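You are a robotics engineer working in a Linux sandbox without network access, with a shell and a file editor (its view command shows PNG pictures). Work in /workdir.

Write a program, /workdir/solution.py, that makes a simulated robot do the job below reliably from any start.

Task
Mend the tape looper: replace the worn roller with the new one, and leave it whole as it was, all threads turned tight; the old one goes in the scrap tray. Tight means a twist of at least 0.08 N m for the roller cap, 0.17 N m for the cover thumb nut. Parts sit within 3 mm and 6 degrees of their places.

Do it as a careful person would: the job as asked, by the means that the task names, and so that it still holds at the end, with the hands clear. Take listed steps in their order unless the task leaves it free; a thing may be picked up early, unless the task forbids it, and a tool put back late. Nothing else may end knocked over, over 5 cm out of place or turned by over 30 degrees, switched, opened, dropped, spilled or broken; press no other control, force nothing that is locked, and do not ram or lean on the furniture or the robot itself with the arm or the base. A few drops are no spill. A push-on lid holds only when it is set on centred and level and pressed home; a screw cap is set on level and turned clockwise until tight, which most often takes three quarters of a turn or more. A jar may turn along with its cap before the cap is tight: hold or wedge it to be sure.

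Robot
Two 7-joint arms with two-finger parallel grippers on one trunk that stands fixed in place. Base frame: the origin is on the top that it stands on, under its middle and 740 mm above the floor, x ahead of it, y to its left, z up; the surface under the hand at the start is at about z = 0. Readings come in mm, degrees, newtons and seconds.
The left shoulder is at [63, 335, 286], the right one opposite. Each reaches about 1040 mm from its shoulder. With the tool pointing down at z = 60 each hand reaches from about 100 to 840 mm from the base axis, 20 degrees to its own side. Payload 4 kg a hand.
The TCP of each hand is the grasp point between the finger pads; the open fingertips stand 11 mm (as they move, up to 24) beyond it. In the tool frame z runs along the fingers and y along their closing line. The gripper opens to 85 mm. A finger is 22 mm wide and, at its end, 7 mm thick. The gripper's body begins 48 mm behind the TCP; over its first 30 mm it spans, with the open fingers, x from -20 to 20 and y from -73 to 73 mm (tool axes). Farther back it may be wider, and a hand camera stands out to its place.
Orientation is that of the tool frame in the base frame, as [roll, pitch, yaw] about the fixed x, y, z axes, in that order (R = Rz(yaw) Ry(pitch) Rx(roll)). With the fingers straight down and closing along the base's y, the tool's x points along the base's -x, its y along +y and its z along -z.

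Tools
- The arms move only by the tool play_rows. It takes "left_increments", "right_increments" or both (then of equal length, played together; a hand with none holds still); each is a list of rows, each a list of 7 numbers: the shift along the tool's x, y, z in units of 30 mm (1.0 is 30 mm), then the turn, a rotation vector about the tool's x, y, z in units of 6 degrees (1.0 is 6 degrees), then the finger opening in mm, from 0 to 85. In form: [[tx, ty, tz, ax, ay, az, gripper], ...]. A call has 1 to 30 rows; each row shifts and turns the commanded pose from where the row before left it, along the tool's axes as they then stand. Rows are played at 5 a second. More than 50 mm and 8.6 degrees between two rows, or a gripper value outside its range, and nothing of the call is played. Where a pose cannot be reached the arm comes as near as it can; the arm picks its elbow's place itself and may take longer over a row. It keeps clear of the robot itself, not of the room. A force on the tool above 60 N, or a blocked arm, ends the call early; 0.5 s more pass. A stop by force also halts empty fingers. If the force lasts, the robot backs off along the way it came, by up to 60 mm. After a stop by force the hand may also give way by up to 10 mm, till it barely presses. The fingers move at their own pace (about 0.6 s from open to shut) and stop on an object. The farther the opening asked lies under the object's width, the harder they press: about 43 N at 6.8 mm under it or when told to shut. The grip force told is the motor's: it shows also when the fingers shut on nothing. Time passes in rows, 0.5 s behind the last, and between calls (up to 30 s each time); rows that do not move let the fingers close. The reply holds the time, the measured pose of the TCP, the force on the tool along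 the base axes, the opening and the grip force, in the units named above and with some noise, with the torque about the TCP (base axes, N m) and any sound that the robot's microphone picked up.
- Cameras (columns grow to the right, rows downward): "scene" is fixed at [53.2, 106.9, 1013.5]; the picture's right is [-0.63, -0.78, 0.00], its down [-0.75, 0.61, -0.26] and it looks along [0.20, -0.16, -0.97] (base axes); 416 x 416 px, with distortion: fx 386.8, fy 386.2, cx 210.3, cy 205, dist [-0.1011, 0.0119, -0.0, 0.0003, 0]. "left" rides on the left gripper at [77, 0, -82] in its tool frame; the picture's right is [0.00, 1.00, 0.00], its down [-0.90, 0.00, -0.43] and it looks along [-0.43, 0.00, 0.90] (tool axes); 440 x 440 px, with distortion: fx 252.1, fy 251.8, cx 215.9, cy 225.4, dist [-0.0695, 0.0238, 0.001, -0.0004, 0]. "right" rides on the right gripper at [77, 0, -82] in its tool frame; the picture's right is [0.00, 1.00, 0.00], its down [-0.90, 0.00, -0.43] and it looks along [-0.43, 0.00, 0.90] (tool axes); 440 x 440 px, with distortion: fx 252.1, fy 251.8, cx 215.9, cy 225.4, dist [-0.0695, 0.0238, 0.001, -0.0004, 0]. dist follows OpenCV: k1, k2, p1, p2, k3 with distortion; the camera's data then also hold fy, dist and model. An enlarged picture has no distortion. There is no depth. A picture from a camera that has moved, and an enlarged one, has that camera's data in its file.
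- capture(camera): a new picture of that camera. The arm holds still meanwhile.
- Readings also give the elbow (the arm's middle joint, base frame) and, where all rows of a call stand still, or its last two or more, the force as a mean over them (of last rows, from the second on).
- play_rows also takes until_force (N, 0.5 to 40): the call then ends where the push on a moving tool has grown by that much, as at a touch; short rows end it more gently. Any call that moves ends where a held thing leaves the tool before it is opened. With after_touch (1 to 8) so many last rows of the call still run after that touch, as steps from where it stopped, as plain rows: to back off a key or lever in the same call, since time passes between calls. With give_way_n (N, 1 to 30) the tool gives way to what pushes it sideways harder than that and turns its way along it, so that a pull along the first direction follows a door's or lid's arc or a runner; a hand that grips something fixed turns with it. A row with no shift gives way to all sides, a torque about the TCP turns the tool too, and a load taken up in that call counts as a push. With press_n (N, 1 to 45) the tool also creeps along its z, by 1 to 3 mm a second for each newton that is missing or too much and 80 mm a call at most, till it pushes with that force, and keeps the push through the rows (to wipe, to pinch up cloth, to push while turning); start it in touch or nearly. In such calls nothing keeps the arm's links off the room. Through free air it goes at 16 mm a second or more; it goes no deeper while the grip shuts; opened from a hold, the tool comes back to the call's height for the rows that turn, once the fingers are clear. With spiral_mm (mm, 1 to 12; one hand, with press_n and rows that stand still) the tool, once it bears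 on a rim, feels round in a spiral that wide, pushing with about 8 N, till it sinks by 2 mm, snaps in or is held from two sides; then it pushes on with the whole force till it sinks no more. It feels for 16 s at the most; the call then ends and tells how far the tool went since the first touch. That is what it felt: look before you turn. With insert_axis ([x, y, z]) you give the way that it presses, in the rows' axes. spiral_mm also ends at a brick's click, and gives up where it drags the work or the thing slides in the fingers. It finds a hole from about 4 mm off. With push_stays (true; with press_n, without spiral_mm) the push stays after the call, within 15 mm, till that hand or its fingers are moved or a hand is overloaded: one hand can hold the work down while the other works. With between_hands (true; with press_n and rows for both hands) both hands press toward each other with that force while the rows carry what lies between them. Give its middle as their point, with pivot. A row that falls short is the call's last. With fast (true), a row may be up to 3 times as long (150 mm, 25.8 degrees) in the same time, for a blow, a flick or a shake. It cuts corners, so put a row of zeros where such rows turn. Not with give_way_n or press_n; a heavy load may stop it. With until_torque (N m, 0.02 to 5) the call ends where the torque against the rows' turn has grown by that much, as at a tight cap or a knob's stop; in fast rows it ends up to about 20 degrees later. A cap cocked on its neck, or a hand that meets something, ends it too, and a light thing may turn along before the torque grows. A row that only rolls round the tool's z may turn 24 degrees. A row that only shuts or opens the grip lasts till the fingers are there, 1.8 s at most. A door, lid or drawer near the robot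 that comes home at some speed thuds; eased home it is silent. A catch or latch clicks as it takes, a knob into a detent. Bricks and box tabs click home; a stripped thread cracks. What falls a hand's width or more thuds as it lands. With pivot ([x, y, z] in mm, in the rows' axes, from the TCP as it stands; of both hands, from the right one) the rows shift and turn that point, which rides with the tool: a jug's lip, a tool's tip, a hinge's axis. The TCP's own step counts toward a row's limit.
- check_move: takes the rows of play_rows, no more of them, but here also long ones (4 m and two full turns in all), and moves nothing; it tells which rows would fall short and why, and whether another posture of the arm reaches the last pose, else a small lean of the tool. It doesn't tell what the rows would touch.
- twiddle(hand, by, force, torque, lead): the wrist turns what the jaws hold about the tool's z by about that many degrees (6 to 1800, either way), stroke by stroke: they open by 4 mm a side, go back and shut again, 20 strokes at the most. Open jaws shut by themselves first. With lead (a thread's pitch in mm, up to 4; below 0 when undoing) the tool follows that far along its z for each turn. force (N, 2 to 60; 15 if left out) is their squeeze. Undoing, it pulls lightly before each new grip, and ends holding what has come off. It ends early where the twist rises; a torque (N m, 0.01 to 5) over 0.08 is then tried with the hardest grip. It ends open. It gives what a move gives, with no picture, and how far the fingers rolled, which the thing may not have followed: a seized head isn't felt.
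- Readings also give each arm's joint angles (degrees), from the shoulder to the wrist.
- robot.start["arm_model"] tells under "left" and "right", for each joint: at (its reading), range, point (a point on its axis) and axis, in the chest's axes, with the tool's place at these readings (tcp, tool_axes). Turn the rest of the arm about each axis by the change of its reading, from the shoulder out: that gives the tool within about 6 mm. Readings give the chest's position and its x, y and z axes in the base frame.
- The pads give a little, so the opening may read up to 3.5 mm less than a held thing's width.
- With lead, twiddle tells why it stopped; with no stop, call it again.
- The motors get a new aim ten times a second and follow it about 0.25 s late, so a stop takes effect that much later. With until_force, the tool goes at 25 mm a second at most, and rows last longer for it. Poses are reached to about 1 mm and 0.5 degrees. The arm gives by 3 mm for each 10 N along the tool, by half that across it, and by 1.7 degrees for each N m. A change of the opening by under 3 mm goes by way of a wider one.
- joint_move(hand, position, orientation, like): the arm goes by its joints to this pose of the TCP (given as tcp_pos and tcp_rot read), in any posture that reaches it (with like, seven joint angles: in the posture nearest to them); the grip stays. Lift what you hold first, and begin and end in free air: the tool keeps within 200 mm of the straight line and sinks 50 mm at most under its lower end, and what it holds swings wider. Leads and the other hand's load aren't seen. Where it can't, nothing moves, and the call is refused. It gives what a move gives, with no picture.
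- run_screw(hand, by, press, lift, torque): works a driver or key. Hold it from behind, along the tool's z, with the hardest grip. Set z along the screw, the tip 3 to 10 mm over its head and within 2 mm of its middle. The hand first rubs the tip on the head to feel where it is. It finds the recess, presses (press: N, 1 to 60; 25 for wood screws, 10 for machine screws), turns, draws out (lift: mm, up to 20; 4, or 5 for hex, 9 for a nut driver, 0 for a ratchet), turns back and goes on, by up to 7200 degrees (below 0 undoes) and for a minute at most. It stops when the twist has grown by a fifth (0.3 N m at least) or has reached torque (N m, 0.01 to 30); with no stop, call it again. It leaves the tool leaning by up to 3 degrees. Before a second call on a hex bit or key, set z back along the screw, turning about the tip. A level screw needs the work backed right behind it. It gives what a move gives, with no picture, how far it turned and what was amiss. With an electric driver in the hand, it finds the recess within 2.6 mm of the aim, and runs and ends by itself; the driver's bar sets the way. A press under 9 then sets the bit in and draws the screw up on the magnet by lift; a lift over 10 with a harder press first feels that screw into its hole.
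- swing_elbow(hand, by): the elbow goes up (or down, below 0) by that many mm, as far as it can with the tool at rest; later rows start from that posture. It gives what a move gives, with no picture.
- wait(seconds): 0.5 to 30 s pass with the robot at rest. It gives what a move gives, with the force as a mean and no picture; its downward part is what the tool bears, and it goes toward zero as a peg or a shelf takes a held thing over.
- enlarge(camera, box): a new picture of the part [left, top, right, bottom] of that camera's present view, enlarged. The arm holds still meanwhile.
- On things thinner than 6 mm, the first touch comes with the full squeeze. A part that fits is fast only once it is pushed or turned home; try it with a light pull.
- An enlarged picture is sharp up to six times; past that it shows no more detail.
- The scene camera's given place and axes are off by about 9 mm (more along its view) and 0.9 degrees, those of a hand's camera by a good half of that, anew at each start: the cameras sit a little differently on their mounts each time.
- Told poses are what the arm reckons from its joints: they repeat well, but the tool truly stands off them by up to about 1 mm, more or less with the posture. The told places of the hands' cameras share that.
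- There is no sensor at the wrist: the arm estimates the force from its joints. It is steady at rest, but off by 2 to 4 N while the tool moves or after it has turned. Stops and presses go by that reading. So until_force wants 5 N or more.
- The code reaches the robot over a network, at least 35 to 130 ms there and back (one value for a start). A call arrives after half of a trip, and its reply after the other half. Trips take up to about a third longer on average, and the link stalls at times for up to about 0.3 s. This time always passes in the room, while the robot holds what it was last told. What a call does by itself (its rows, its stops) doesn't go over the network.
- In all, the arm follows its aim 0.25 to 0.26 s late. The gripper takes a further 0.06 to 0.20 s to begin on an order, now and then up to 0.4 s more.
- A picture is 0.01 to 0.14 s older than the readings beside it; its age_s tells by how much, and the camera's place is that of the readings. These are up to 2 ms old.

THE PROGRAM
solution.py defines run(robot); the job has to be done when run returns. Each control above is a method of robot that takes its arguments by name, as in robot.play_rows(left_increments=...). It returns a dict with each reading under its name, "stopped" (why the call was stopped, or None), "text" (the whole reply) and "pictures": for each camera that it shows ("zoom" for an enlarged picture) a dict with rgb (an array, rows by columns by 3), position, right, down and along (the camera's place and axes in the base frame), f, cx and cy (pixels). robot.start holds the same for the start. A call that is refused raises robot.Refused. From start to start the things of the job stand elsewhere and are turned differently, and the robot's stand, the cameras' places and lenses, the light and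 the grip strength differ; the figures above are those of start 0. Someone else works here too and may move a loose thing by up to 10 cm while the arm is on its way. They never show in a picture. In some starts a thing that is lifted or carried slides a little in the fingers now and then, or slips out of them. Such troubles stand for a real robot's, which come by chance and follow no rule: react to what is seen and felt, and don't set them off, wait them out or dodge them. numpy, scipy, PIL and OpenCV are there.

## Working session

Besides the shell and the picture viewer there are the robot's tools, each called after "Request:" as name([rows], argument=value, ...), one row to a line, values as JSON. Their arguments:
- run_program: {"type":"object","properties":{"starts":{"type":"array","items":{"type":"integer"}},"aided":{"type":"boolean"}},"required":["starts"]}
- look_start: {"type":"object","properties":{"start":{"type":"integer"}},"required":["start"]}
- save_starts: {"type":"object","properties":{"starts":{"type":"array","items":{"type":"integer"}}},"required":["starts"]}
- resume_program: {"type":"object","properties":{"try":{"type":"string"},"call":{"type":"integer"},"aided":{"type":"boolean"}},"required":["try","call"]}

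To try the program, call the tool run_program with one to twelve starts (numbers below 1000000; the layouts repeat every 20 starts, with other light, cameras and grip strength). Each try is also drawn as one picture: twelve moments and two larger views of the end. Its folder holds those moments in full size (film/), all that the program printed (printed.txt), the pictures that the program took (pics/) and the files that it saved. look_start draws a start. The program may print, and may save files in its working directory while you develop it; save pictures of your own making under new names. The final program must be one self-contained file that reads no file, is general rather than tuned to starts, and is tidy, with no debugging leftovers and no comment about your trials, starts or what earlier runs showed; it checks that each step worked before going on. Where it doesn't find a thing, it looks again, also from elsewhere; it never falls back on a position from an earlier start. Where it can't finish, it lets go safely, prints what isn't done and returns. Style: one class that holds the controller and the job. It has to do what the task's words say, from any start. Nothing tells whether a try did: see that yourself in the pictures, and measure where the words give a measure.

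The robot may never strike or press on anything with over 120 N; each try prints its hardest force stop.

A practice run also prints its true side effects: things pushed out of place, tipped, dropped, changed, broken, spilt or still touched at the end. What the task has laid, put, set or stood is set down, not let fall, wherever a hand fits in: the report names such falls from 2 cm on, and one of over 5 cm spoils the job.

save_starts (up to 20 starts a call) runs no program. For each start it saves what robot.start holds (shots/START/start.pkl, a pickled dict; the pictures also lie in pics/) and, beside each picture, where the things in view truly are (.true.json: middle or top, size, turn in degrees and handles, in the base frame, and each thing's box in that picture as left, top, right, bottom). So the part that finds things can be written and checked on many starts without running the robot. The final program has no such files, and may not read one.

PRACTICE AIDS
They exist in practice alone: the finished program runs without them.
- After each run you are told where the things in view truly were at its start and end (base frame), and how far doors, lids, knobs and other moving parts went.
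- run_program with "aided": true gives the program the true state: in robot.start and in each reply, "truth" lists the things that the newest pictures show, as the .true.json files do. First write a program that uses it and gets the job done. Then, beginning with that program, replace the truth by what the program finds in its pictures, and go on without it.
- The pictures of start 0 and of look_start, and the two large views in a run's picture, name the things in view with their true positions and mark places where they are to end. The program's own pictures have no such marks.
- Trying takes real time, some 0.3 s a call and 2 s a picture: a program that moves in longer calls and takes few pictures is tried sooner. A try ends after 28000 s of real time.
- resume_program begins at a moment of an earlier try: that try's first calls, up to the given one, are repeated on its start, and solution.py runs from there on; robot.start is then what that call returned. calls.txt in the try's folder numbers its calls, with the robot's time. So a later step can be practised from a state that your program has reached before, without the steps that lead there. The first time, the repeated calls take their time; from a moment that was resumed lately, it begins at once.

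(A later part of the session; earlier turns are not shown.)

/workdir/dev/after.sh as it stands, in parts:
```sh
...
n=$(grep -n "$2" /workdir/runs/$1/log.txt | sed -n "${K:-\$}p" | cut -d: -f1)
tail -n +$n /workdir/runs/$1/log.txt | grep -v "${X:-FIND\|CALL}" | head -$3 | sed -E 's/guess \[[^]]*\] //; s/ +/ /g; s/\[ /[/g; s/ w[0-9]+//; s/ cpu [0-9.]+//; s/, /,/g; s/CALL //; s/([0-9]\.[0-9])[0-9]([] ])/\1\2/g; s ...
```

Request:
run_program(starts=[40,41,42,43,44,45,47,49,51,52,53,54])

```text
start 40: the program ran to its end; ended at 895 s after 523 calls; force stops 0; side effects: none; picture: runs/023_start40/film.png
truly, at the start (base frame, mm): new roller middle [243.0, -247.0, 17.0], turned -175.0 degrees; roller cover middle [270.0, 23.0, 109.0], turned -90.0 degrees; cover thumb nut middle [270.0, 102.0, 110.0], turned -90.0 degrees; cover thumb nut middle [270.0, -55.0, 110.0], turned -90.0 degrees; scrap tray top [405.0, 300.0, 13.0], turned -90.0 degrees; scrap tray middle [405.0, 300.0, 20.0], turned -90.0 degrees; tape looper middle [310.0, 30.0, 61.0], turned -90.0 degrees; tape looper leaflet middle [616.0, 8.0, 133.0], turned -90.0 degrees; repair project board middle [340.0, 30.0, 5.0], turned -90.0 degrees
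truly, at the end (base frame, mm): new roller middle [243.0, -247.0, 17.0], turned -175.0 degrees; roller cover middle [329.0, -228.0, 20.0], turned -90.0 degrees; roller cap middle [268.0, -23.0, 71.0], turned -80.0 degrees; cover thumb nut middle [255.0, 287.0, 17.0], turned 163.0 degrees; cover thumb nut middle [272.0, 221.0, 17.0], turned 157.0 degrees; worn roller middle [265.0, 5.0, 75.0], turned -90.0 degrees; scrap tray top [405.0, 300.0, 13.0], turned -90.0 degrees
Setback: the roller cap left the fingers.
Setback: the roller cap was not found where the hand can get at it.
Setback: the roller cap was not found where the hand can get at it.
Setback: the roller cap was not found where the hand can get at it.
Setback: the roller cap was not found where the hand can get at it.
Not done: take off the roller cap; put the worn roller in the scrap tray; fit the new roll

start 41: the program ran to its end; ended at 1002 s after 566 calls; force stops 0; side effects: none; picture: runs/023_start41/film.png
truly, at the start (base frame, mm): new roller middle [320.0, -253.0, 17.0], turned 24.0 degrees; roller cover middle [270.0, 24.0, 109.0], turned -90.0 degrees; cover thumb nut middle [270.0, 102.0, 110.0], turned -90.0 degrees; cover thumb nut middle [270.0, -55.0, 110.0], turned -90.0 degrees; scrap tray top [405.0, 300.0, 13.0], turned -90.0 degrees; scrap tray middle [405.0, 300.0, 20.0], turned -90.0 degrees; tape looper leaflet middle [613.0, 30.0, 133.0], turned -90.0 degrees; tape looper middle [310.0, 30.0, 61.0], turned -90.0 degrees; repair project board middle [340.0, 30.0, 5.0], turned -90.0 degrees
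truly, at the end (base frame, mm): roller cover middle [270.0, 22.0, 109.0], turned -90.0 degrees; cover thumb nut middle [270.0, 101.0, 110.0], turned -114.0 degrees; cover thumb nut middle [270.0, -56.0, 110.0], turned -113.0 degrees; worn roller middle [406.0, 301.0, 21.0], turned -133.0 degrees; scrap tray top [405.0, 300.0, 13.0], turned -90.0 degrees
The tape looper is mended.

start 42: the program ran to its end; ended at 1050 s after 584 calls; force stops 0; side effects: none; picture: runs/023_start42/film.png
truly, at the start (base frame, mm): new roller middle [194.0, -261.0, 17.0], turned -152.0 degrees; roller cover middle [270.0, -27.0, 109.0], turned -90.0 degrees; cover thumb nut middle [270.0, 52.0, 110.0], turned -90.0 degrees; cover thumb nut middle [270.0, -105.0, 110.0], turned -90.0 degrees; scrap tray top [405.0, 250.0, 13.0], turned -90.0 degrees; tape looper middle [310.0, -20.0, 61.0], turned -90.0 degrees; tape looper leaflet middle [613.0, -20.0, 133.0], turned -90.0 degrees; repair project board middle [340.0, -20.0, 5.0], turned -90.0 degrees; scrap tray middle [405.0, 250.0, 20.0], turned -90.0 degrees
truly, at the end (base frame, mm): roller cover middle [270.0, -28.0, 109.0], turned -90.0 degrees; cover thumb nut middle [269.0, 50.0, 110.0], turned -141.0 degrees; cover thumb nut middle [270.0, -107.0, 110.0], turned -131.0 degrees; worn roller middle [404.0, 250.0, 21.0], turned -45.0 degrees; scrap tray top [405.0, 250.0, 13.0], turned -90.0 degrees
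The tape looper is mended.

start 43: the program ran to its end; ended at 1354 s after 856 calls; force stops 0; side effects: none; picture: runs/023_start43/film.png
truly, at the start (base frame, mm): new roller middle [139.0, -146.0, 17.0], turned 134.0 degrees; roller cover middle [220.0, 73.0, 109.0], turned -90.0 degrees; cover thumb nut middle [220.0, 152.0, 110.0], turned -90.0 degrees; cover thumb nut middle [220.0, -5.0, 110.0], turned -90.0 degrees; scrap tray top [355.0, 350.0, 13.0], turned -90.0 degrees; tape looper leaflet middle [563.0, 80.0, 133.0], turned -90.0 degrees; tape looper middle [260.0, 80.0, 61.0], turned -90.0 degrees; repair project board middle [290.0, 80.0, 5.0], turned -90.0 degrees; scrap tray middle [355.0, 350.0, 20.0], turned -90.0 degrees
truly, at the end (base frame, mm): roller cover middle [219.0, 73.0, 109.0], turned -90.0 degrees; cover thumb nut middle [219.0, 152.0, 110.0], turned -161.0 degrees; cover thumb nut middle [219.0, -5.0, 110.0], turned -141.0 degrees; worn roller middle [356.0, 349.0, 21.0], turned -128.0 degrees; scrap tray top [355.0, 350.0, 13.0], turned -90.0 degrees
Setback: the fingers did not close on the new roller.
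Setback: the new roller does not sit square in the fingers.
Setback: the new roller does not sit square in the fingers.
The tape looper is mended.

start 44: the program ran to its end; ended at 1058 s after 539 calls; force stops 0; side effects: none; picture: runs/023_start44/film.png
truly, at the start (base frame, mm): new roller middle [327.0, -201.0, 17.0], turned 136.0 degrees; roller cover middle [220.0, -27.0, 109.0], turned -90.0 degrees; cover thumb nut middle [220.0, 52.0, 110.0], turned -90.0 degrees; cover thumb nut middle [220.0, -105.0, 110.0], turned -90.0 degrees; scrap tray top [355.0, 250.0, 13.0], turned -90.0 degrees; tape looper leaflet middle [572.0, 24.0, 133.0], turned -91.0 degrees; scrap tray middle [355.0, 250.0, 20.0], turned -90.0 degrees; tape looper middle [260.0, -20.0, 61.0], turned -90.0 degrees; repair project board middle [290.0, -20.0, 5.0], turned -90.0 degrees
truly, at the end (base frame, mm): roller cover middle [220.0, -27.0, 109.0], turned -90.0 degrees; cover thumb nut middle [220.0, 52.0, 110.0], turned -118.0 degrees; cover thumb nut middle [220.0, -105.0, 110.0], turned -123.0 degrees; worn roller middle [354.0, 250.0, 21.0], turned -41.0 degrees; scrap tray top [355.0, 250.0, 13.0], turned -90.0 degrees
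The tape looper is mended.

start 45: the program ran to its end; ended at 1087 s after 615 calls; force stops 0; side effects: none; picture: runs/023_start45/film.png
truly, at the start (base frame, mm): new roller middle [299.0, -225.0, 17.0], turned -49.0 degrees; roller cover middle [220.0, -26.0, 109.0], turned -90.0 degrees; cover thumb nut middle [220.0, 52.0, 110.0], turned -90.0 degrees; cover thumb nut middle [220.0, -105.0, 110.0], turned -90.0 degrees; scrap tray top [355.0, 250.0, 13.0], turned -90.0 degrees; tape looper leaflet middle [563.0, -20.0, 133.0], turned -90.0 degrees; tape looper middle [260.0, -20.0, 61.0], turned -90.0 degrees; repair project board middle [290.0, -20.0, 5.0], turned -90.0 degrees; scrap tray middle [355.0, 250.0, 20.0], turned -90.0 degrees
truly, at the end (base frame, mm): new roller middle [216.0, -44.0, 75.0], turned 15.0 degrees; roller cover middle [221.0, -26.0, 109.0], turned -90.0 degrees; cover thumb nut middle [221.0, 53.0, 110.0], turned -128.0 degrees; cover thumb nut middle [221.0, -104.0, 110.0], turned -116.0 degrees; worn roller middle [356.0, 251.0, 21.0], turned -42.0 degrees; scrap tray top [355.0, 250.0, 13.0], turned -90.0 degrees
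The tape looper is mended.

start 47: the program ran to its end; ended at 1034 s after 585 calls; force stops 0; side effects: none; picture: runs/023_start47/film.png
truly, at the start (base frame, mm): new roller middle [189.0, -242.0, 17.0], turned 137.0 degrees; roller cover middle [220.0, -27.0, 109.0], turned -90.0 degrees; cover thumb nut middle [220.0, 52.0, 110.0], turned -90.0 degrees; cover thumb nut middle [220.0, -105.0, 110.0], turned -90.0 degrees; scrap tray top [355.0, 250.0, 13.0], turned -90.0 degrees; tape looper middle [260.0, -20.0, 61.0], turned -90.0 degrees; scrap tray middle [355.0, 250.0, 20.0], turned -90.0 degrees; tape looper leaflet middle [570.0, -10.0, 133.0], turned -91.0 degrees; repair project board middle [290.0, -20.0, 5.0], turned -90.0 degrees
truly, at the end (base frame, mm): roller cover middle [218.0, -27.0, 109.0], turned -90.0 degrees; cover thumb nut middle [218.0, 51.0, 110.0], turned -158.0 degrees; cover thumb nut middle [219.0, -106.0, 110.0], turned -143.0 degrees; worn roller middle [353.0, 250.0, 21.0], turned -41.0 degrees; scrap tray top [355.0, 250.0, 13.0], turned -90.0 degrees
The tape looper is mended.

start 49: the program ran to its end; ended at 1104 s after 589 calls; force stops 0; side effects: none; picture: runs/023_start49/film.png
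truly, at the start (base frame, mm): new roller middle [246.0, -297.0, 17.0], turned 106.0 degrees; roller cover middle [220.0, -27.0, 109.0], turned -90.0 degrees; cover thumb nut middle [220.0, 52.0, 110.0], turned -90.0 degrees; cover thumb nut middle [220.0, -105.0, 110.0], turned -90.0 degrees; scrap tray top [355.0, 250.0, 13.0], turned -90.0 degrees; tape looper leaflet middle [569.0, 22.0, 133.0], turned -89.0 degrees; scrap tray middle [355.0, 250.0, 20.0], turned -90.0 degrees; tape looper middle [260.0, -20.0, 61.0], turned -90.0 degrees; repair project board middle [290.0, -20.0, 5.0], turned -90.0 degrees
truly, at the end (base frame, mm): roller cover middle [220.0, -27.0, 109.0], turned -90.0 degrees; cover thumb nut middle [219.0, 52.0, 110.0], turned -145.0 degrees; cover thumb nut middle [220.0, -105.0, 110.0], turned -139.0 degrees; worn roller middle [355.0, 250.0, 21.0], turned -41.0 degrees; scrap tray top [355.0, 250.0, 13.0], turned -90.0 degrees
The tape looper is mended.

start 51: the program ran to its end; ended at 1075 s after 574 calls; force stops 0; side effects: none; picture: runs/023_start51/film.png
truly, at the start (base frame, mm): new roller middle [182.0, -155.0, 17.0], turned -56.0 degrees; roller cover middle [270.0, 23.0, 109.0], turned -90.0 degrees; cover thumb nut middle [270.0, 102.0, 110.0], turned -90.0 degrees; cover thumb nut middle [270.0, -55.0, 110.0], turned -90.0 degrees; scrap tray top [405.0, 300.0, 13.0], turned -90.0 degrees; tape looper leaflet middle [613.0, 30.0, 133.0], turned -90.0 degrees; tape looper middle [310.0, 30.0, 61.0], turned -90.0 degrees; repair project board middle [340.0, 30.0, 5.0], turned -90.0 degrees; scrap tray middle [405.0, 300.0, 20.0], turned -90.0 degrees
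truly, at the end (base frame, mm): new roller middle [267.0, 2.0, 75.0], turned -104.0 degrees; roller cover middle [272.0, 21.0, 109.0], turned -89.0 degrees; cover thumb nut middle [271.0, 100.0, 110.0], turned -15.0 degrees; cover thumb nut middle [273.0, -57.0, 110.0], turned -134.0 degrees; worn roller middle [406.0, 302.0, 21.0], turned -132.0 degrees; scrap tray top [405.0, 300.0, 13.0], turned -90.0 degrees
The tape looper is mended.

start 52: the program ran to its end; ended at 1062 s after 598 calls; force stops 0; side effects: none; picture: runs/023_start52/film.png
truly, at the start (base frame, mm): new roller middle [281.0, -227.0, 17.0], turned 160.0 degrees; roller cover middle [220.0, -27.0, 109.0], turned -90.0 degrees; cover thumb nut middle [220.0, 52.0, 110.0], turned -90.0 degrees; cover thumb nut middle [220.0, -105.0, 110.0], turned -90.0 degrees; scrap tray top [355.0, 250.0, 13.0], turned -90.0 degrees; tape looper leaflet middle [563.0, -20.0, 133.0], turned -90.0 degrees; tape looper middle [260.0, -20.0, 61.0], turned -90.0 degrees; scrap tray middle [355.0, 250.0, 20.0], turned -90.0 degrees; repair project board middle [290.0, -20.0, 5.0], turned -90.0 degrees
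truly, at the end (base frame, mm): new roller middle [215.0, -45.0, 75.0], turned -138.0 degrees; roller cover middle [220.0, -27.0, 109.0], turned -90.0 degrees; cover thumb nut middle [220.0, 52.0, 110.0], turned -142.0 degrees; cover thumb nut middle [220.0, -105.0, 110.0], turned -142.0 degrees; worn roller middle [357.0, 251.0, 21.0], turned -42.0 degrees; scrap tray top [355.0, 250.0, 13.0], turned -90.0 degrees
Setback: the cover left the fingers.
The tape looper is mended.

start 53: the program ran to its end; ended at 1090 s after 643 calls; force stops 0; side effects: none; picture: runs/023_start53/film.png
truly, at the start (base frame, mm): new roller middle [286.0, -261.0, 17.0], turned -141.0 degrees; roller cover middle [220.0, -26.0, 109.0], turned -90.0 degrees; cover thumb nut middle [220.0, 52.0, 110.0], turned -90.0 degrees; cover thumb nut middle [220.0, -105.0, 110.0], turned -90.0 degrees; scrap tray top [355.0, 250.0, 13.0], turned -90.0 degrees; scrap tray middle [355.0, 250.0, 20.0], turned -90.0 degrees; tape looper leaflet middle [572.0, -50.0, 133.0], turned -89.0 degrees; tape looper middle [260.0, -20.0, 61.0], turned -90.0 degrees; repair project board middle [290.0, -20.0, 5.0], turned -90.0 degrees
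truly, at the end (base frame, mm): roller cover middle [221.0, -28.0, 109.0], turned -90.0 degrees; cover thumb nut middle [220.0, 51.0, 110.0], turned -129.0 degrees; cover thumb nut middle [221.0, -106.0, 110.0], turned -115.0 degrees; worn roller middle [355.0, 251.0, 21.0], turned -42.0 degrees; scrap tray top [355.0, 251.0, 13.0], turned -90.0 degrees
Setback: the cover left the fingers.
Setback: the cover left the fingers.
The tape looper is mended.

start 54: the program ran to its end; ended at 1089 s after 593 calls; force stops 0; side effects: none; picture: runs/023_start54/film.png
truly, at the start (base frame, mm): new roller middle [325.0, -204.0, 17.0], turned -116.0 degrees; roller cover middle [220.0, -27.0, 109.0], turned -90.0 degrees; cover thumb nut middle [220.0, 52.0, 110.0], turned -90.0 degrees; cover thumb nut middle [220.0, -105.0, 110.0], turned -90.0 degrees; scrap tray top [355.0, 250.0, 13.0], turned -90.0 degrees; tape looper leaflet middle [568.0, -13.0, 133.0], turned -89.0 degrees; scrap tray middle [355.0, 250.0, 20.0], turned -90.0 degrees; tape looper middle [260.0, -20.0, 61.0], turned -90.0 degrees; repair project board middle [290.0, -20.0, 5.0], turned -90.0 degrees
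truly, at the end (base frame, mm): new roller middle [215.0, -44.0, 75.0], turned 29.0 degrees; roller cover middle [221.0, -25.0, 109.0], turned -90.0 degrees; cover thumb nut middle [221.0, 53.0, 110.0], turned -18.0 degrees; cover thumb nut middle [220.0, -104.0, 110.0], turned -128.0 degrees; worn roller middle [356.0, 251.0, 21.0], turned -42.0 degrees; scrap tray top [355.0, 250.0, 13.0], turned -90.0 degrees
Setback: the fingers did not close on the left thumb nut.
The tape looper is mended.
```

```bash
cd /workdir; grep -n -E "PRINT" runs/023_start40/log.txt | cut -c1-100; n=$(grep -n "left the fingers" runs/023_start40/log.txt | head -1 | cut -d: -f1); sed -n "$((n-3)),$((n+45))p" runs/023_start40/log.txt | sed -E 's/guess \[[^]]*\] //; s/ +/ /g; s/\[ /[/g; s/ w[0-9]+//; s/ cpu [0-9.]+//; s/, /,/g; s/CALL //; s/ J \[[^]]*\]//' | grep -v FIND | cut -c1-200; grep -n "def blocks" dev/main.py
```

```text
229:PRINT Setback: the roller cap left the fingers.
448:PRINT Setback: the roller cap was not found where the hand can get at it.
666:PRINT Setback: the roller cap was not found where the hand can get at it.
840:PRINT Setback: the roller cap was not found where the hand can get at it.
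1044:PRINT Setback: the roller cap was not found where the hand can get at it.
1052:PRINT Not done: take off the roller cap; put the worn roller in the scrap tray; fit the new rol
234 take_off/fetch/move until_force=10 t 425.0 [265.3 5.1 137.7 0.1 -0.3 24.1] F [2.6,1.6,0.6] Tz 0.06 g 24.7 42.2 
236 take_off/park/rise/glide/move t 426.4 [264.4 5.3 168.1 0.1 -0.2 24.2] F [1.0,1.3,0.4] Tz 0.05 g 24.7 42.5 
240 take_off/park/set_down/travel/glide/move t 428.9 [300.4 -77.6 167.9 -0. -0.3 -19.2] F [-0.7,0.3,0.7] Tz 0.16 g 0.0 36.2 stopped in row 7 (right hand): the held thing left the tool
PRINT Setback: the roller cap left the fingers.
241 back_off/fingers t 430.1 [300.3 -77.1 167.9 -0. -0.3 -19.1] F [-0.4,-0.1,0.3] Tz 0.17 g 6.0 0.0 
243 back_off/rise/glide/move t 431.3 [300.3 -77.1 167.9 -0. -0.3 -19.1] F [-0.6,-0.2,0.1] Tz 0.16 g 6.0 0.1 
244 take_off/fetch/approach/leads/travel/glide/move t 434.1 [300.6 -76.9 300.2 0.4 0. -102.7] F [-0.6,1.5,-2.7] Tz 0.18 g 85.3 0.1 
245 SPOTS [270. -27. 64.] [210. -450. 6.] [270. -63. 64.] [210. -402. 6.]
246 EXAM roller cap right [267.19 -23.74 70.76 -14.61 86.35 15. ] 0.69
247 take_off/fetch/approach/leads/retreat t 439.3 [300.8 -77.1 390.2 0.3 0.1 -102.6] F [-0.5,1.5,-2.7] Tz 0.27 g 85.3 0.0 
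248 take_off/fetch/approach/leads/retreat/joint_move position=[400.0,-560.0,390.0] orientation=[180.0,0.0,29.999999999999993] like=[-30,15,0,85,0,85,40] t 443.0 [400.1 -560.1 390.4 0.1 -0. -150.1] F [
249 SPOTS [309. 6. 64.] [273. -30. 64.] [309. -75. 64.] [276. -54. 64.]
250 EXAM roller cap scene [315.01 8.84 64.52 -57.57 170.46 37.32] 0.32
251 EXAM roller cap scene [266.04 -25.56 70.95 -7.45 93.99 -170.94] 0.40
252 EXAM roller cap scene [317.36 -76.97 67.83 -9.73 -13.68 165. ] 0.37
253 EXAM roller cap scene [268.45 -60.59 71.25 -27.18 77.79 -156.49] 0.58
256 take_off/fetch/approach/travel/glide/move t 459.3 [264.5 -61.4 166.7 2.3 -7.1 -160.6] F [-0.8,2.2,-2.9] Tz 0.26 g 41.6 0.0 
257 take_off/fetch/approach/travel/glide/move t 460.3 [265.1 -62. 128.8 2.3 -7. -160.6] F [-1.3,2.6,-2.6] Tz 0.19 g 41.6 0.0 
592:    def blocks(self, without=None):
```

```bash
cd /workdir; a=$(grep -n "def blocks" dev/main.py | cut -d: -f1); b=$(grep -n "def calibrate_hand" dev/main.py | cut -d: -f1); sed -n "${a},${b}p" dev/main.py; a=$(grep -n "def may_be" dev/main.py | cut -d: -f1); b=$(grep -n "def overview" dev/main.py | cut -d: -f1); sed -n "${a},${b}p" dev/main.py
```

```text
    def blocks(self, without=None):
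        """Upright blocks (pose, half sizes, top) around all that stands on the table."""
        blocks = [(self.pose(self.to_base(self.looper, [x, y, 0]), 0, self.looper[5]), (a, b), top)
                  for x, y, a, b, top in LOOPER_BLOCKS] + self.backdrop
        if self.tray is not None:
            blocks += [(self.pose(self.to_base(self.tray, [x, y, 0]), 0, self.tray[5]), (50 - abs(x), 50 - abs(y)),
                        TRAY_RIM_Z) for x, y in ((47, 0), (-47, 0), (0, 47), (0, -47))]
        for part in self.parts:
            if part.pose is None or part is without or part is self.held:
                continue
            if part is self.cover:
                blocks += [(part.pose, (32, 96), part.pose[2] + 2), (part.pose, (8, 30), part.pose[2] + 20)]
            else:
                blocks.append((part.pose, (0.45 * part.width,) * 2, part.pose[2] + part.half))
        return blocks

    def ground(self, points, without=None):
        """The height of the flat surface under some points: table, mat, tray, deck or cover."""
        body = self.pose(self.to_base(self.looper, [BODY_X, BODY_Y, 0]), 0, self.looper[5])
        floors = [(self.mat, self.mat_size, MAT_Z), (body, (95, 125), DECK_Z)]
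        if self.tray is not None:
            floors.append((self.tray, (48, 48), TRAY_FLOOR_Z))
        if self.cover.pose is not None and self.cover is not without and self.cover is not self.held:
            floors.append((self.cover.pose, (32, 96), self.cover.pose[2] + 2))
        return np.max([top * (np.abs(self.to_plan(pose, points)) < size).all(-1) for pose, size, top in floors], 0)

    def clearance(self, hand, opening, blocks):
        """The least distance between the hand and the blocks; none if it is down on the mat or table."""
        half = opening / 2
        solids = [((-11, 11), (side * half, side * (half + thick)), heights) for side in (-1, 1)
                  for thick, heights in ((7, (-TIP_LENGTH, -14)), (14, (-14, 10)), (26, (10, 48)))]
        solids += [((-20, 20), (-68, 68), (48, 78)), ((-45, 45), (-50, 50), (78, 90)),
                   ((-102, -45), (-28, 28), (58, 70))]
        points = [list(product(*(np.linspace(a, b, 2 + int(abs(b - a) / 9)) for a, b in solid))) for solid in solids]
        wrist = list(product((-55, 0, 55), (-55, -20, 20, 55), range(120, 400, 20)))
        points = self.to_base(hand, np.vstack([*points, wrist]))
        if (points[:, 2] < 0.5 + MAT_Z * (np.abs(self.to_plan(self.mat, points)) < self.mat_size).all(1)).any():
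            return 0.0
        gaps = [np.c_[np.abs(self.to_plan(pose, points)) - size, points[:, 2] - top] for pose, size, top in blocks]
        return min(np.linalg.norm(np.maximum(gap, 0), axis=1).min() for gap in gaps)

    def best_stance(self, offers, part, least_room=2.0):
        """Choose the hand pose with the least strain and the most room that the arm can take, if any.

        Each offer is a cost, a hand pose and any poses that the hand must pass through from there.
        """
        blocks, rated = self.blocks(part), []
        for cost, *hands in sorted(offers, key=lambda offer: offer[0]):
            twist = abs(hands[0][5] - self.easy_yaw(hands[0]))
            if len(rated) < 60 and twist <= 125 and all(map(self.in_reach, hands)):
                room = min(self.clearance(hand, part.width + 10, blocks) for hand in hands)
                if room >= least_room:
                    rated.append((cost + twist / 30 - 2 * min(room, 14), hands))
        rated.sort(key=lambda entry: entry[0])
        return next((hands[0] for _, hands in rated[:6] + rated[6::5] if self.can_travel(*hands)), None)

    # ------------------------------------------------------------------ finding parts

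    def seat(self, part):
        """The pose that a part has when it is fitted."""
        return self.pose(self.to_base(self.looper, part.post), part.seat, self.looper[5])

    def on_post(self, part):
        return part.pose is not None and self.apart(part.pose, self.seat(part)) < 4

    def calibrate_hand(self):
    def may_be(self, view, part, pose):
        """Whether what is seen at a pose has the part's colour and is none of the other parts."""
        angles = np.linspace(0, 2 * np.pi, 24)
        face = np.c_[np.cos(angles), np.sin(angles), 0 * angles] * 0.35 * part.width + [0, 0, part.half / 2]
        red, _, blue = np.median(np.nan_to_num(self.colours(view, self.to_base(pose, face)[None])[0]), 0) + 8
        others = [other.pose for other in self.parts if other is not part and other.pose is not None]
        return (part.warmth[0] < np.log(red / blue) < part.warmth[1]
                and all(np.linalg.norm((other - pose)[:3]) > 9 for other in others))

    def examine(self, part, guess, span, camera="right"):
        """Look closely for a part near a guessed pose, however it lies; give its pose and its match."""
        if part is self.cover:
            return self.make_out_cover(self.look(camera), guess, span)
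        view = self.look(camera, guess, part.width / 2 + 9 + span)
        level = self.pose(guess, guess[2] - self.height(part, guess) + part.half)
        shapes = [shape for shape in (part.shape, part.upturned) if shape]
        fits = [self.make_out(view, part, shape, [level], span, [5, 5, 1, 0.3, 0.3, 0.01]) for shape in shapes]
        if all(score < GOOD_MATCH for _, score in fits):
            for shape, leans in product(shapes, ((0, 14, 28, 42), (90,))):
                lies = [self.pose(level, level[2] + 5, yaw, lean) for lean in leans for yaw in range(0, 360, 15)]
                facing = [lie for lie in lies if (view.eye - lie[:3]) @ self.frame(lie)[:3, 2] > -20]
                fits.append(self.make_out(view, part, shape, facing, span, [5, 5, 4, 8, 8, 0.01]))
        pose, score = max(fits, key=lambda fit: fit[1])
        afloat = self.afloat(part, pose)
        if afloat < 4.5:
            pose = pose - np.r_[(view.eye - pose[:3]) * afloat / (view.eye[2] - pose[2]), 0, 0, 0]
        return pose, score

    def height(self, part, pose):
        """How far the middle of a round part is above its lowest point."""
        tilt = np.radians(self.tilt(pose))
        return part.half * abs(np.cos(tilt)) + part.width / 2 * np.sin(tilt)

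    def afloat(self, part, pose):
        """How far a round part at a pose would be above the surface under it."""
        rim = pose[:2] + part.width / 2 * np.array([(1, 0), (-1, 0), (0, 1), (0, -1)]) * (5 < self.tilt(pose) < 175)
        return pose[2] - self.height(part, pose) - self.ground(rim, part).min()

    def make_out(self, view, part, shape, guesses, span, slack):
        """Fit a round part that shows its top or its underside, and rate how believable the fit is."""
        flanks = [("sides", 16, (0, 0, 3 if shape is NUT_UPTURNED else part.half - 0.5), part.width / 2, 11)]
        pose, _ = self.find(view, shape + flanks * (len(guesses) > 1), guesses, span, max(0.7, span / 18), slack)
        score = self.match(view, shape + flanks * (self.tilt(pose) > 10), pose)[0]
        if self.tilt(pose) > 50:
            score = min(score, self.match(view, flanks, pose)[0] + 0.1)
        elif len(guesses) > 1:
            score -= 0.07
        if shape is part.upturned:
            score += 0.2 * (self.match(view, shape[:1], pose)[0] - 0.3)
            pose = self.compose(pose, self.pose((0, 0), 0, 0, 179.9))
        doubt = np.linalg.norm(view.eye - pose[:3]) / 120
        score -= 0.04 * np.clip(-self.afloat(part, pose) - doubt, 0, 5)
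        score -= 0.04 * np.clip(self.afloat(part, pose) - doubt, 0, 3) * (shape is part.upturned)
        return pose, score * self.may_be(view, part, pose)

    def make_out_cover(self, view, guess, span):
        """Fit the cover as guessed or, failing that, at any height and slope along the line of sight."""
        best = self.find(view, COVER, self.variants(guess, yaws=(-4, -2, 0, 2, 4)), span, 1.2, [9, 9, 1, 0.5, 0.5, 5])
        if best[1] < GOOD_MATCH:
            places = [view.eye + (guess[:3] - view.eye) * (view.eye[2] - z) / (view.eye[2] - guess[2])
                      for z in range(11, 120, 15)]
            lies = [self.compose(self.pose(place, place[2], guess[5] + yaw), [0, 0, 0, pitch, roll, 0])
                    for place, yaw, pitch, roll in product(places, range(-12, 13, 4), range(-36, 37, 12), (-30, 0, 30))]
            best = max(best, self.find(view, COVER, lies, 21, 3.5, [20, 20, 20, 15, 15, 8]), key=lambda fit: fit[1])
        return best

    def spots(self, part, camera):
        """Poses at which a camera shows something that may be the part, the likeliest first."""
        view = self.look(camera)
        if part is self.cover:
            levels = [z + part.half - part.pose[2] for z in (MAT_Z, DECK_Z, 105)]
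            guesses = self.variants(self.pose(part.pose, part.pose[2], part.pose[5]), levels, range(-88, 90, 4))
            return [self.find(view, COVER, guesses, 132, 4, [20, 20, 6, 6, 6, 5])[0]]
        places = np.dstack([TABLE, self.ground(TABLE) + part.half])
        plan = ndimage.convolve(self.plan(view, places[..., 2] + 4), np.full((3, 3, 1), 1 / 9))
        around = np.exp(2j * np.pi * np.arange(12) / 12) * (part.width / 2 + 11) / CELL
        contrasts = [np.linalg.norm(plan - np.roll(plan, (round(z.real), round(z.imag)), (0, 1)), axis=2)
                     for z in around]
        contrast = np.sort(np.nan_to_num(contrasts), axis=0)[2]
        free = self.bare | (self.to_plan(self.mat, TABLE)[..., 0] < self.mat_size[0] + 20)
        free &= (contrast > 0) & (TABLE[..., 0] > 60)
        if camera == "right":
            tips = self.project(view, self.to_base(self.aim, [(-TIP_HALF_WIDTH, y, -11) for y in (-42, 42)]))
            u, v = np.moveaxis(self.project(view, places), -1, 0)
            free &= (v < tips[:, 1].min() - 12) | ((u > tips[:, 0].min() + 12) & (u < tips[:, 0].max() - 12))
        for pose, size, _ in self.blocks(part):
            if 0 < min(size) < 25:
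                free &= (np.abs(self.to_plan(pose, TABLE)) > size).any(-1)
        rim = [("ring", 24, (0, 0, part.half - 1), part.width / 2)]
        merit = np.zeros(free.shape)
        merit[free] = np.minimum(contrast[free], 0.4) + self.match(view, rim, self.mat, places[free] - self.mat[:3])
        if part.pose is not None:
            merit -= np.linalg.norm(TABLE - part.pose[:2], axis=2) / 2000
        cells = np.argwhere((merit == ndimage.maximum_filter(merit, 11)) & (merit > 0.5))
        cells = sorted(map(tuple, cells), key=lambda cell: -merit[cell])[:4]
        return [self.pose(places[cell], places[cell][2]) for cell in cells]

    def leads(self, part):
        """Poses at which a part may be: its last, then those seen near there, from above and along the mat."""
        stations = [None] + [self.to_base(self.mat, [0, y, 0]) for y in (-220, 0, 220, -380)]
        if part.pose is not None:
            stations.insert(0, part.pose)
            if not part.dropped:
                yield part.pose
        for station in stations:
            camera, self.opening = "scene" if station is None else "right", 85.0
            if station is None:
                self.retreat()
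            else:
                self.travel(self.overview(station))
            with_looper = station is part.pose and self.on_post(part) and self.track_looper()
            fits = []
            for guess in ([part.pose] if with_looper else []) + self.spots(part, camera):
                if all(score < GOOD_MATCH for _, score in fits):
                    fits.append(self.examine(part, guess, 12, camera))
            yield from [pose for pose, score in sorted(fits, key=lambda fit: -fit[1]) if score > FAIR_MATCH]

    def overview(self, xy, z=OVERVIEW_Z):
```

```bash
cd /workdir; grep -E "STEP|PRINT|HELD new|EXAM new|set_down/release|fetch/grip" runs/023_start43/log.txt | awk '/STEP fit new/{f=1} /STEP fit roller cap/{f=0} f' | sed -E 's/ +/ /g; s/\[ /[/g; s/ w[0-9]+//; s/, /,/g; s/CALL //; s/ F \[.*//; s/fit.fetch_square.//' | cut -c1-150 | head -48
```

```text
266 STEP fit new roller t 470.2 looper [220.07 74.33 0. 0. 0. -0.08]
272 EXAM new roller right [139.35 -145.66 16.7 -0.34 0.14 0. ] 0.88
280 fetch/grip/fingers t 486.9 [139.7 -143.3 37.6 -12.1 0.8 -93.5]
282 HELD new roller [-2.06 0. -20.93 -0.02 11.75 93.52] -> [-2.29 0.02 -21.48 0.06 11.84 93.51]
291 park/set_down/release/fingers t 501.9 [496.3 -227.3 28.8 9.9 5.7 -240.7]
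297 EXAM new roller right [494.9 -225.34 7.72 0.43 0.13 0. ] 0.90
303 fetch/grip/fingers t 514.7 [496.3 -226.8 28.5 10.3 6. -240.2]
305 HELD new roller [-2.36 0. -20.73 -0.2 11.46 -119.8 ] -> [-2.15 0.02 -21.11 -0.44 11.34 -119.77]
313 park/set_down/release/fingers t 525.3 [496.2 -229. 28.5 9.8 5.5 -241.2]
319 EXAM new roller right [495.11 -227.53 7.72 0.4 0.13 0. ] 0.91
327 fetch/grip/fingers t 540.0 [496.1 -229.2 28.4 10.2 6.1 -240.2]
328 fetch/grip/release/fingers t 541.2 [496.1 -229.2 28.3 10.2 6.1 -240.2]
PRINT Setback: the fingers did not close on the new roller.
335 EXAM new roller right [506.92 -235.04 7.61 0.03 -0.01 0. ] 0.13
340 EXAM new roller right [585.8 -217.66 7.63 -0.07 -0.09 0. ] 0.90
345 EXAM new roller right [586.53 -217.21 7.71 0.38 0.02 0. ] 0.91
353 fetch/grip/fingers t 569.1 [587.5 -218.9 28.2 11. 4.5 -247.6]
355 HELD new roller [-2.33 0. -20.45 -0.13 11.54 -112.39] -> [-2.39 0.18 -20.72 -0.17 11.35 -112.38]
363 park/set_down/release/fingers t 579.7 [574.6 -226.1 28.3 10. 5.1 -243. ]
369 EXAM new roller right [573.92 -224.6 7.72 0.42 0.11 0. ] 0.91
374 fetch/grip/fingers t 591.8 [575.6 -226.2 28.6 10.3 5.8 -240.2]
376 HELD new roller [-2.09 0. -20.89 -0.01 11.38 -119.78] -> [-1.54 0.01 -21.47 -0.24 11.13 -119.76]
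384 park/set_down/release/fingers t 602.7 [574.3 -227. 28.5 9.9 5. -242.9]
390 EXAM new roller right [574.03 -225.37 7.73 0.43 0.13 0. ] 0.91
396 fetch/grip/fingers t 615.9 [574.8 -227. 28.6 10.5 5.7 -240. ]
398 HELD new roller [-2.58 0. -20.79 0.19 11.56 -119.96] -> [-2.46 -0.12 -21.29 0.01 11.48 -119.94]
406 park/set_down/release/fingers t 627.2 [573.6 -229.6 28.6 10.5 5. -243.3]
412 EXAM new roller right [573.21 -228.58 7.71 0.38 0.04 0. ] 0.91
417 fetch/grip/fingers t 639.2 [574. -230.2 28.6 10.2 5.9 -239.8]
419 HELD new roller [-2.51 0. -20.82 -0.16 11.45 -120.18] -> [-2.54 -0.1 -21.2 -0.2 11.3 -120.18]
427 park/set_down/release/fingers t 650.4 [573.1 -232. 28.7 8.4 7.4 -228.5]
PRINT Setback: the new roller does not sit square in the fingers.
435 EXAM new roller right [572.15 -230.67 7.72 0.35 0.23 0. ] 0.91
441 fetch/grip/fingers t 664.4 [573.6 -232.1 28.3 8.5 8.5 -225.1]
443 HELD new roller [-2.29 0. -20.56 -0.08 11.59 -134.89] -> [-2.56 0.12 -20.99 -0.22 11.42 -134.88]
451 park/set_down/release/fingers t 675.3 [574.5 -232.1 28.3 8.3 7.7 -228.3]
457 EXAM new roller right [573.44 -230.47 7.72 0.35 0.23 -0. ] 0.91
464 fetch/grip/fingers t 688.9 [574.7 -232.1 28.2 8.4 8.5 -225.1]
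466 HELD new roller [-2.22 0. -20.46 -0.19 11.49 -134.9 ] -> [-2.28 0.2 -21.11 -0.55 11.47 -134.86]
474 park/set_down/release/fingers t 700.0 [574.4 -231.6 28.2 8.7 7.6 -228.3]
480 EXAM new roller right [573.66 -230.35 7.7 0.3 0.19 -0. ] 0.91
487 fetch/grip/fingers t 713.7 [575.2 -231.5 28.7 8.3 8.7 -225.2]
489 HELD new roller [-2.5 0. -20.94 -0.38 11.66 -134.82] -> [-2.43 0.1 -21.07 -0.89 11.47 -134.77]
497 park/set_down/release/fingers t 724.6 [574.2 -231.8 28.6 8.7 7.6 -228.3]
503 EXAM new roller right [573.33 -230.51 7.71 0.34 0.23 0. ] 0.91
508 fetch/grip/fingers t 736.5 [574.6 -231.5 28.2 8.3 8.5 -225.1]
510 HELD new roller [-2.66 0. -20.38 -0.28 11.5 -134.91] -> [-2.67 0.19 -20.84 -0.68 11.34 -134.87]
518 park/set_down/release/fingers t 747.4 [574.2 -231.4 28.4 8.7 7.6 -228.4]
```

```bash
cd /workdir; for r in 023_start51 023_start54; do echo $r; grep "by=400" runs/$r/log.txt | sed -E 's/ +/ /g; s/CALL fit.*force=15//; s/ F \[[^]]*\]//; s/ J \[[^]]*\]//; s/the twist at the wrist rose to the//' | cut -c1-200; done; for r in 023_start52 023_start53; do echo $r; grep -B2 -A12 "left the fingers" runs/$r/log.txt | grep -v -E "FIND|back_off" | sed -E 's/ +/ /g; s/\[ /[/g; s/ w[0-9]+//; s/, /,/g; s/CALL //; s/ J \[[^]]*\]//' | cut -c1-170 | grep -B2 -A0 -E "PRINT|EXAM"; done
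```

```text
023_start51
373  torque=0.22000000000000003 lead=1.0 t 634.3 w1441 [ 266.7 3.1 109.6 0. -0.2 -105.6] Tz 0.01 g 37.4 0.1  torque asked for fingers rolled: 120.0 strokes: 3 []
378  torque=0.22000000000000003 lead=1.0 t 650.9 w1473 [267.8 3. 109.6 -0.1 -0. -43.5] Tz 0.04 g 37.4 0.1  torque asked for fingers rolled: 2.0 strokes: 2 []
484  torque=0.31000000000000005 lead=1.0 t 848.7 w1924 [ 272.5 -56.7 127.2 -0. 0.2 -175.9] Tz 0.19 g 37.8 0.0  torque asked for fingers rolled: 319.0 strokes: 4 []
487  torque=0.31000000000000005 lead=1.0 t 900.5 w2018 [ 272.1 -56.7 126.8 -0. -0.1 -243.9] Tz 0.06 g 37.1 0.0  torque asked for fingers rolled: 375.0 strokes: 6 []
559  torque=0.31000000000000005 lead=1.0 t 1046.6 w2313 [270.8 100.3 129.1 0.3 0.3 -26.9] Tz 0.02 g 37.1 0.1  torque asked for fingers rolled: 42.0 strokes: 2 []
562  torque=0.31000000000000005 lead=1.0 t 1060.1 w2340 [271.6 99.5 129.7 -0. 0. -31.9] Tz 0.14 g 37.1 0.1  torque asked for fingers rolled: 1.0 strokes: 2 []
023_start54
387  torque=0.22000000000000003 lead=1.0 t 668.9 w1418 [216. -44.3 109. -0.1 -0.1 -98.4] Tz 0.21 g 36.8 0.1  torque asked for fingers rolled: 120.0 strokes: 3 []
390  torque=0.22000000000000003 lead=1.0 t 683.9 w1446 [216.2 -44.6 109.3 -0.1 -0.1 -32.6] Tz 0.14 g 36.8 0.1  torque asked for fingers rolled: 2.0 strokes: 2 []
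500  torque=0.31000000000000005 lead=1.0 t 875.6 w1870 [ 220.6 -104.4 129.7 -0.2 -0.3 -86.7] Tz 0.13 g 37.7 0.2  torque asked for fingers rolled: 39.0 strokes: 2 []
503  torque=0.31000000000000005 lead=1.0 t 891.8 w1899 [ 221.5 -105. 129.8 -0.3 0.1 -57.7] Tz 0.06 g 37.7 0.0  torque asked for fingers rolled: 17.0 strokes: 2 []
576  torque=0.31000000000000005 lead=1.0 t 1047.8 w2190 [222.1 52.1 129.1 0.1 0.1 -32.9] Tz 0.04 g 37.1 0.0  torque asked for fingers rolled: 2.0 strokes: 2 []
581  torque=0.31000000000000005 lead=1.0 t 1074.4 w2245 [220.5 53.7 128.8 -0.1 0.1 -95.4] Tz 0.1 g 37.1 0.1  torque asked for fingers rolled: 67.0 strokes: 4 []
023_start52
393 HELD cover [-0.65 0. -29.76 -0.16 -0.44 90.01] -> [-0.98 -0.12 -30.21 -0.5 -0.37 90.09]
395 fit_cover/travel/glide/move t 680.3 [390.6 -276.6 169.6 -0. -0.2 -90.1] F [0.3,-0.9,-2.0] Tz 0.11 g 0.0 28.0 stopped in row 6 (right hand): the held thing left the to
PRINT Setback: the cover left the fingers.
--
406 fit_cover/fetch_square/fetch/approach/leads/travel/glide/move t 689.7 [406.7 -271.2 300.4 0.1 -0.2 -139.3] F [0.7,-1.3,-0.1] Tz 0.28 g 85.2 0.1 
407 SPOTS [389. -275. 11.]
408 EXAM cover right [389.33 -275.29 11.33 -0.85 2.85 0.03] 0.90
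023_start53
403 HELD cover [0.8 0. -29.36 -0.13 -0.46 89.65] -> [0.78 0.32 -29.07 -0.28 -0.25 89.88]
405 fit_cover/travel/glide/move t 678.5 [390. -275.9 168. 0. -0.2 -89.7] F [-1.5,-1.4,-0.6] Tz -0.13 g 0.0 34.9 
PRINT Setback: the cover left the fingers.
--
416 fit_cover/fetch_square/fetch/approach/leads/travel/glide/move t 687.7 [407.3 -273.1 300.1 0.1 0.1 -139.7] F [0.2,-0.9,-1.7] Tz -0.16 g 85.2 0.1 
417 SPOTS [390. -275. 10.]
418 EXAM cover right [389.88 -274.96 10.17 -0.88 2.47 0.52] 0.90
--
431 HELD cover [-0.34 0. -29.81 -1.17 -0.71 90.15] -> [-1.14 1.69 -37.35 -0.13 -12.03 91.22]
433 fit_cover/fetch_square/park/rise/glide/move t 707.9 [389. -276.1 67.5 0.1 0.2 -90. ] F [0.3,-0.5,-0.2] Tz -0.04 g 0.0 31.6 stopped in row 1 (right hand): the held thi
PRINT Setback: the cover left the fingers.
--
444 fit_cover/fetch_square/fetch/approach/leads/travel/glide/move t 717.4 [407.1 -270.7 300.7 0.3 -0. -139.3] F [-0.3,-0.4,-1.2] Tz -0.03 g 84.9 0.2 
445 SPOTS [390. -276. 10.]
446 EXAM cover right [389.73 -275.65 10.06 -0.82 2.66 0.41] 0.91
```

```bash
cd /workdir; grep -n "part.width" dev/main.py | cut -c1-150
```

```text
195:        if part and (self.state["right_opening"] < part.width - 6 or "left the tool" in self.state["text"]):
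344:        self.fingers(part.width + room)
348:        self.fingers(part.width - squeeze if squeeze else 0.0)
349:        if abs(self.state["right_opening"] - part.width) > 3.0 or self.state["right_grip_force"] < 2.0:
605:                blocks.append((part.pose, (0.45 * part.width,) * 2, part.pose[2] + part.half))
642:                room = min(self.clearance(hand, part.width + 10, blocks) for hand in hands)
740:        face = np.c_[np.cos(angles), np.sin(angles), 0 * angles] * 0.35 * part.width + [0, 0, part.half / 2]
750:        view = self.look(camera, guess, part.width / 2 + 9 + span)
768:        return part.half * abs(np.cos(tilt)) + part.width / 2 * np.sin(tilt)
772:        rim = pose[:2] + part.width / 2 * np.array([(1, 0), (-1, 0), (0, 1), (0, -1)]) * (5 < self.tilt(pose) < 175)
777:        flanks = [("sides", 16, (0, 0, 3 if shape is NUT_UPTURNED else part.half - 0.5), part.width / 2, 11)]
812:        around = np.exp(2j * np.pi * np.arange(12) / 12) * (part.width / 2 + 11) / CELL
825:        rim = [("ring", 24, (0, 0, part.half - 1), part.width / 2)]
878:        view = self.look() if part is self.cover else self.look(at=expected, radius=part.width / 2 + 14)
927:                hand, self.opening = self.grasp_pose(part, guess), part.width + 16
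955:        self.fingers(part.width + 10)
1017:            middle = self.pose(xy, floor + (part.half, part.width / 2)[quarters % 2], yaw)
1018:            middle[2] += part.width / 2 * abs(np.sin(np.radians(lean)))
1042:        now, then = (part.width / 2, part.half) if on_side else (part.half, part.width / 2)
1172:            view = self.look() if part is self.cover else self.look(at=seat, radius=part.width / 2 + 14)
```

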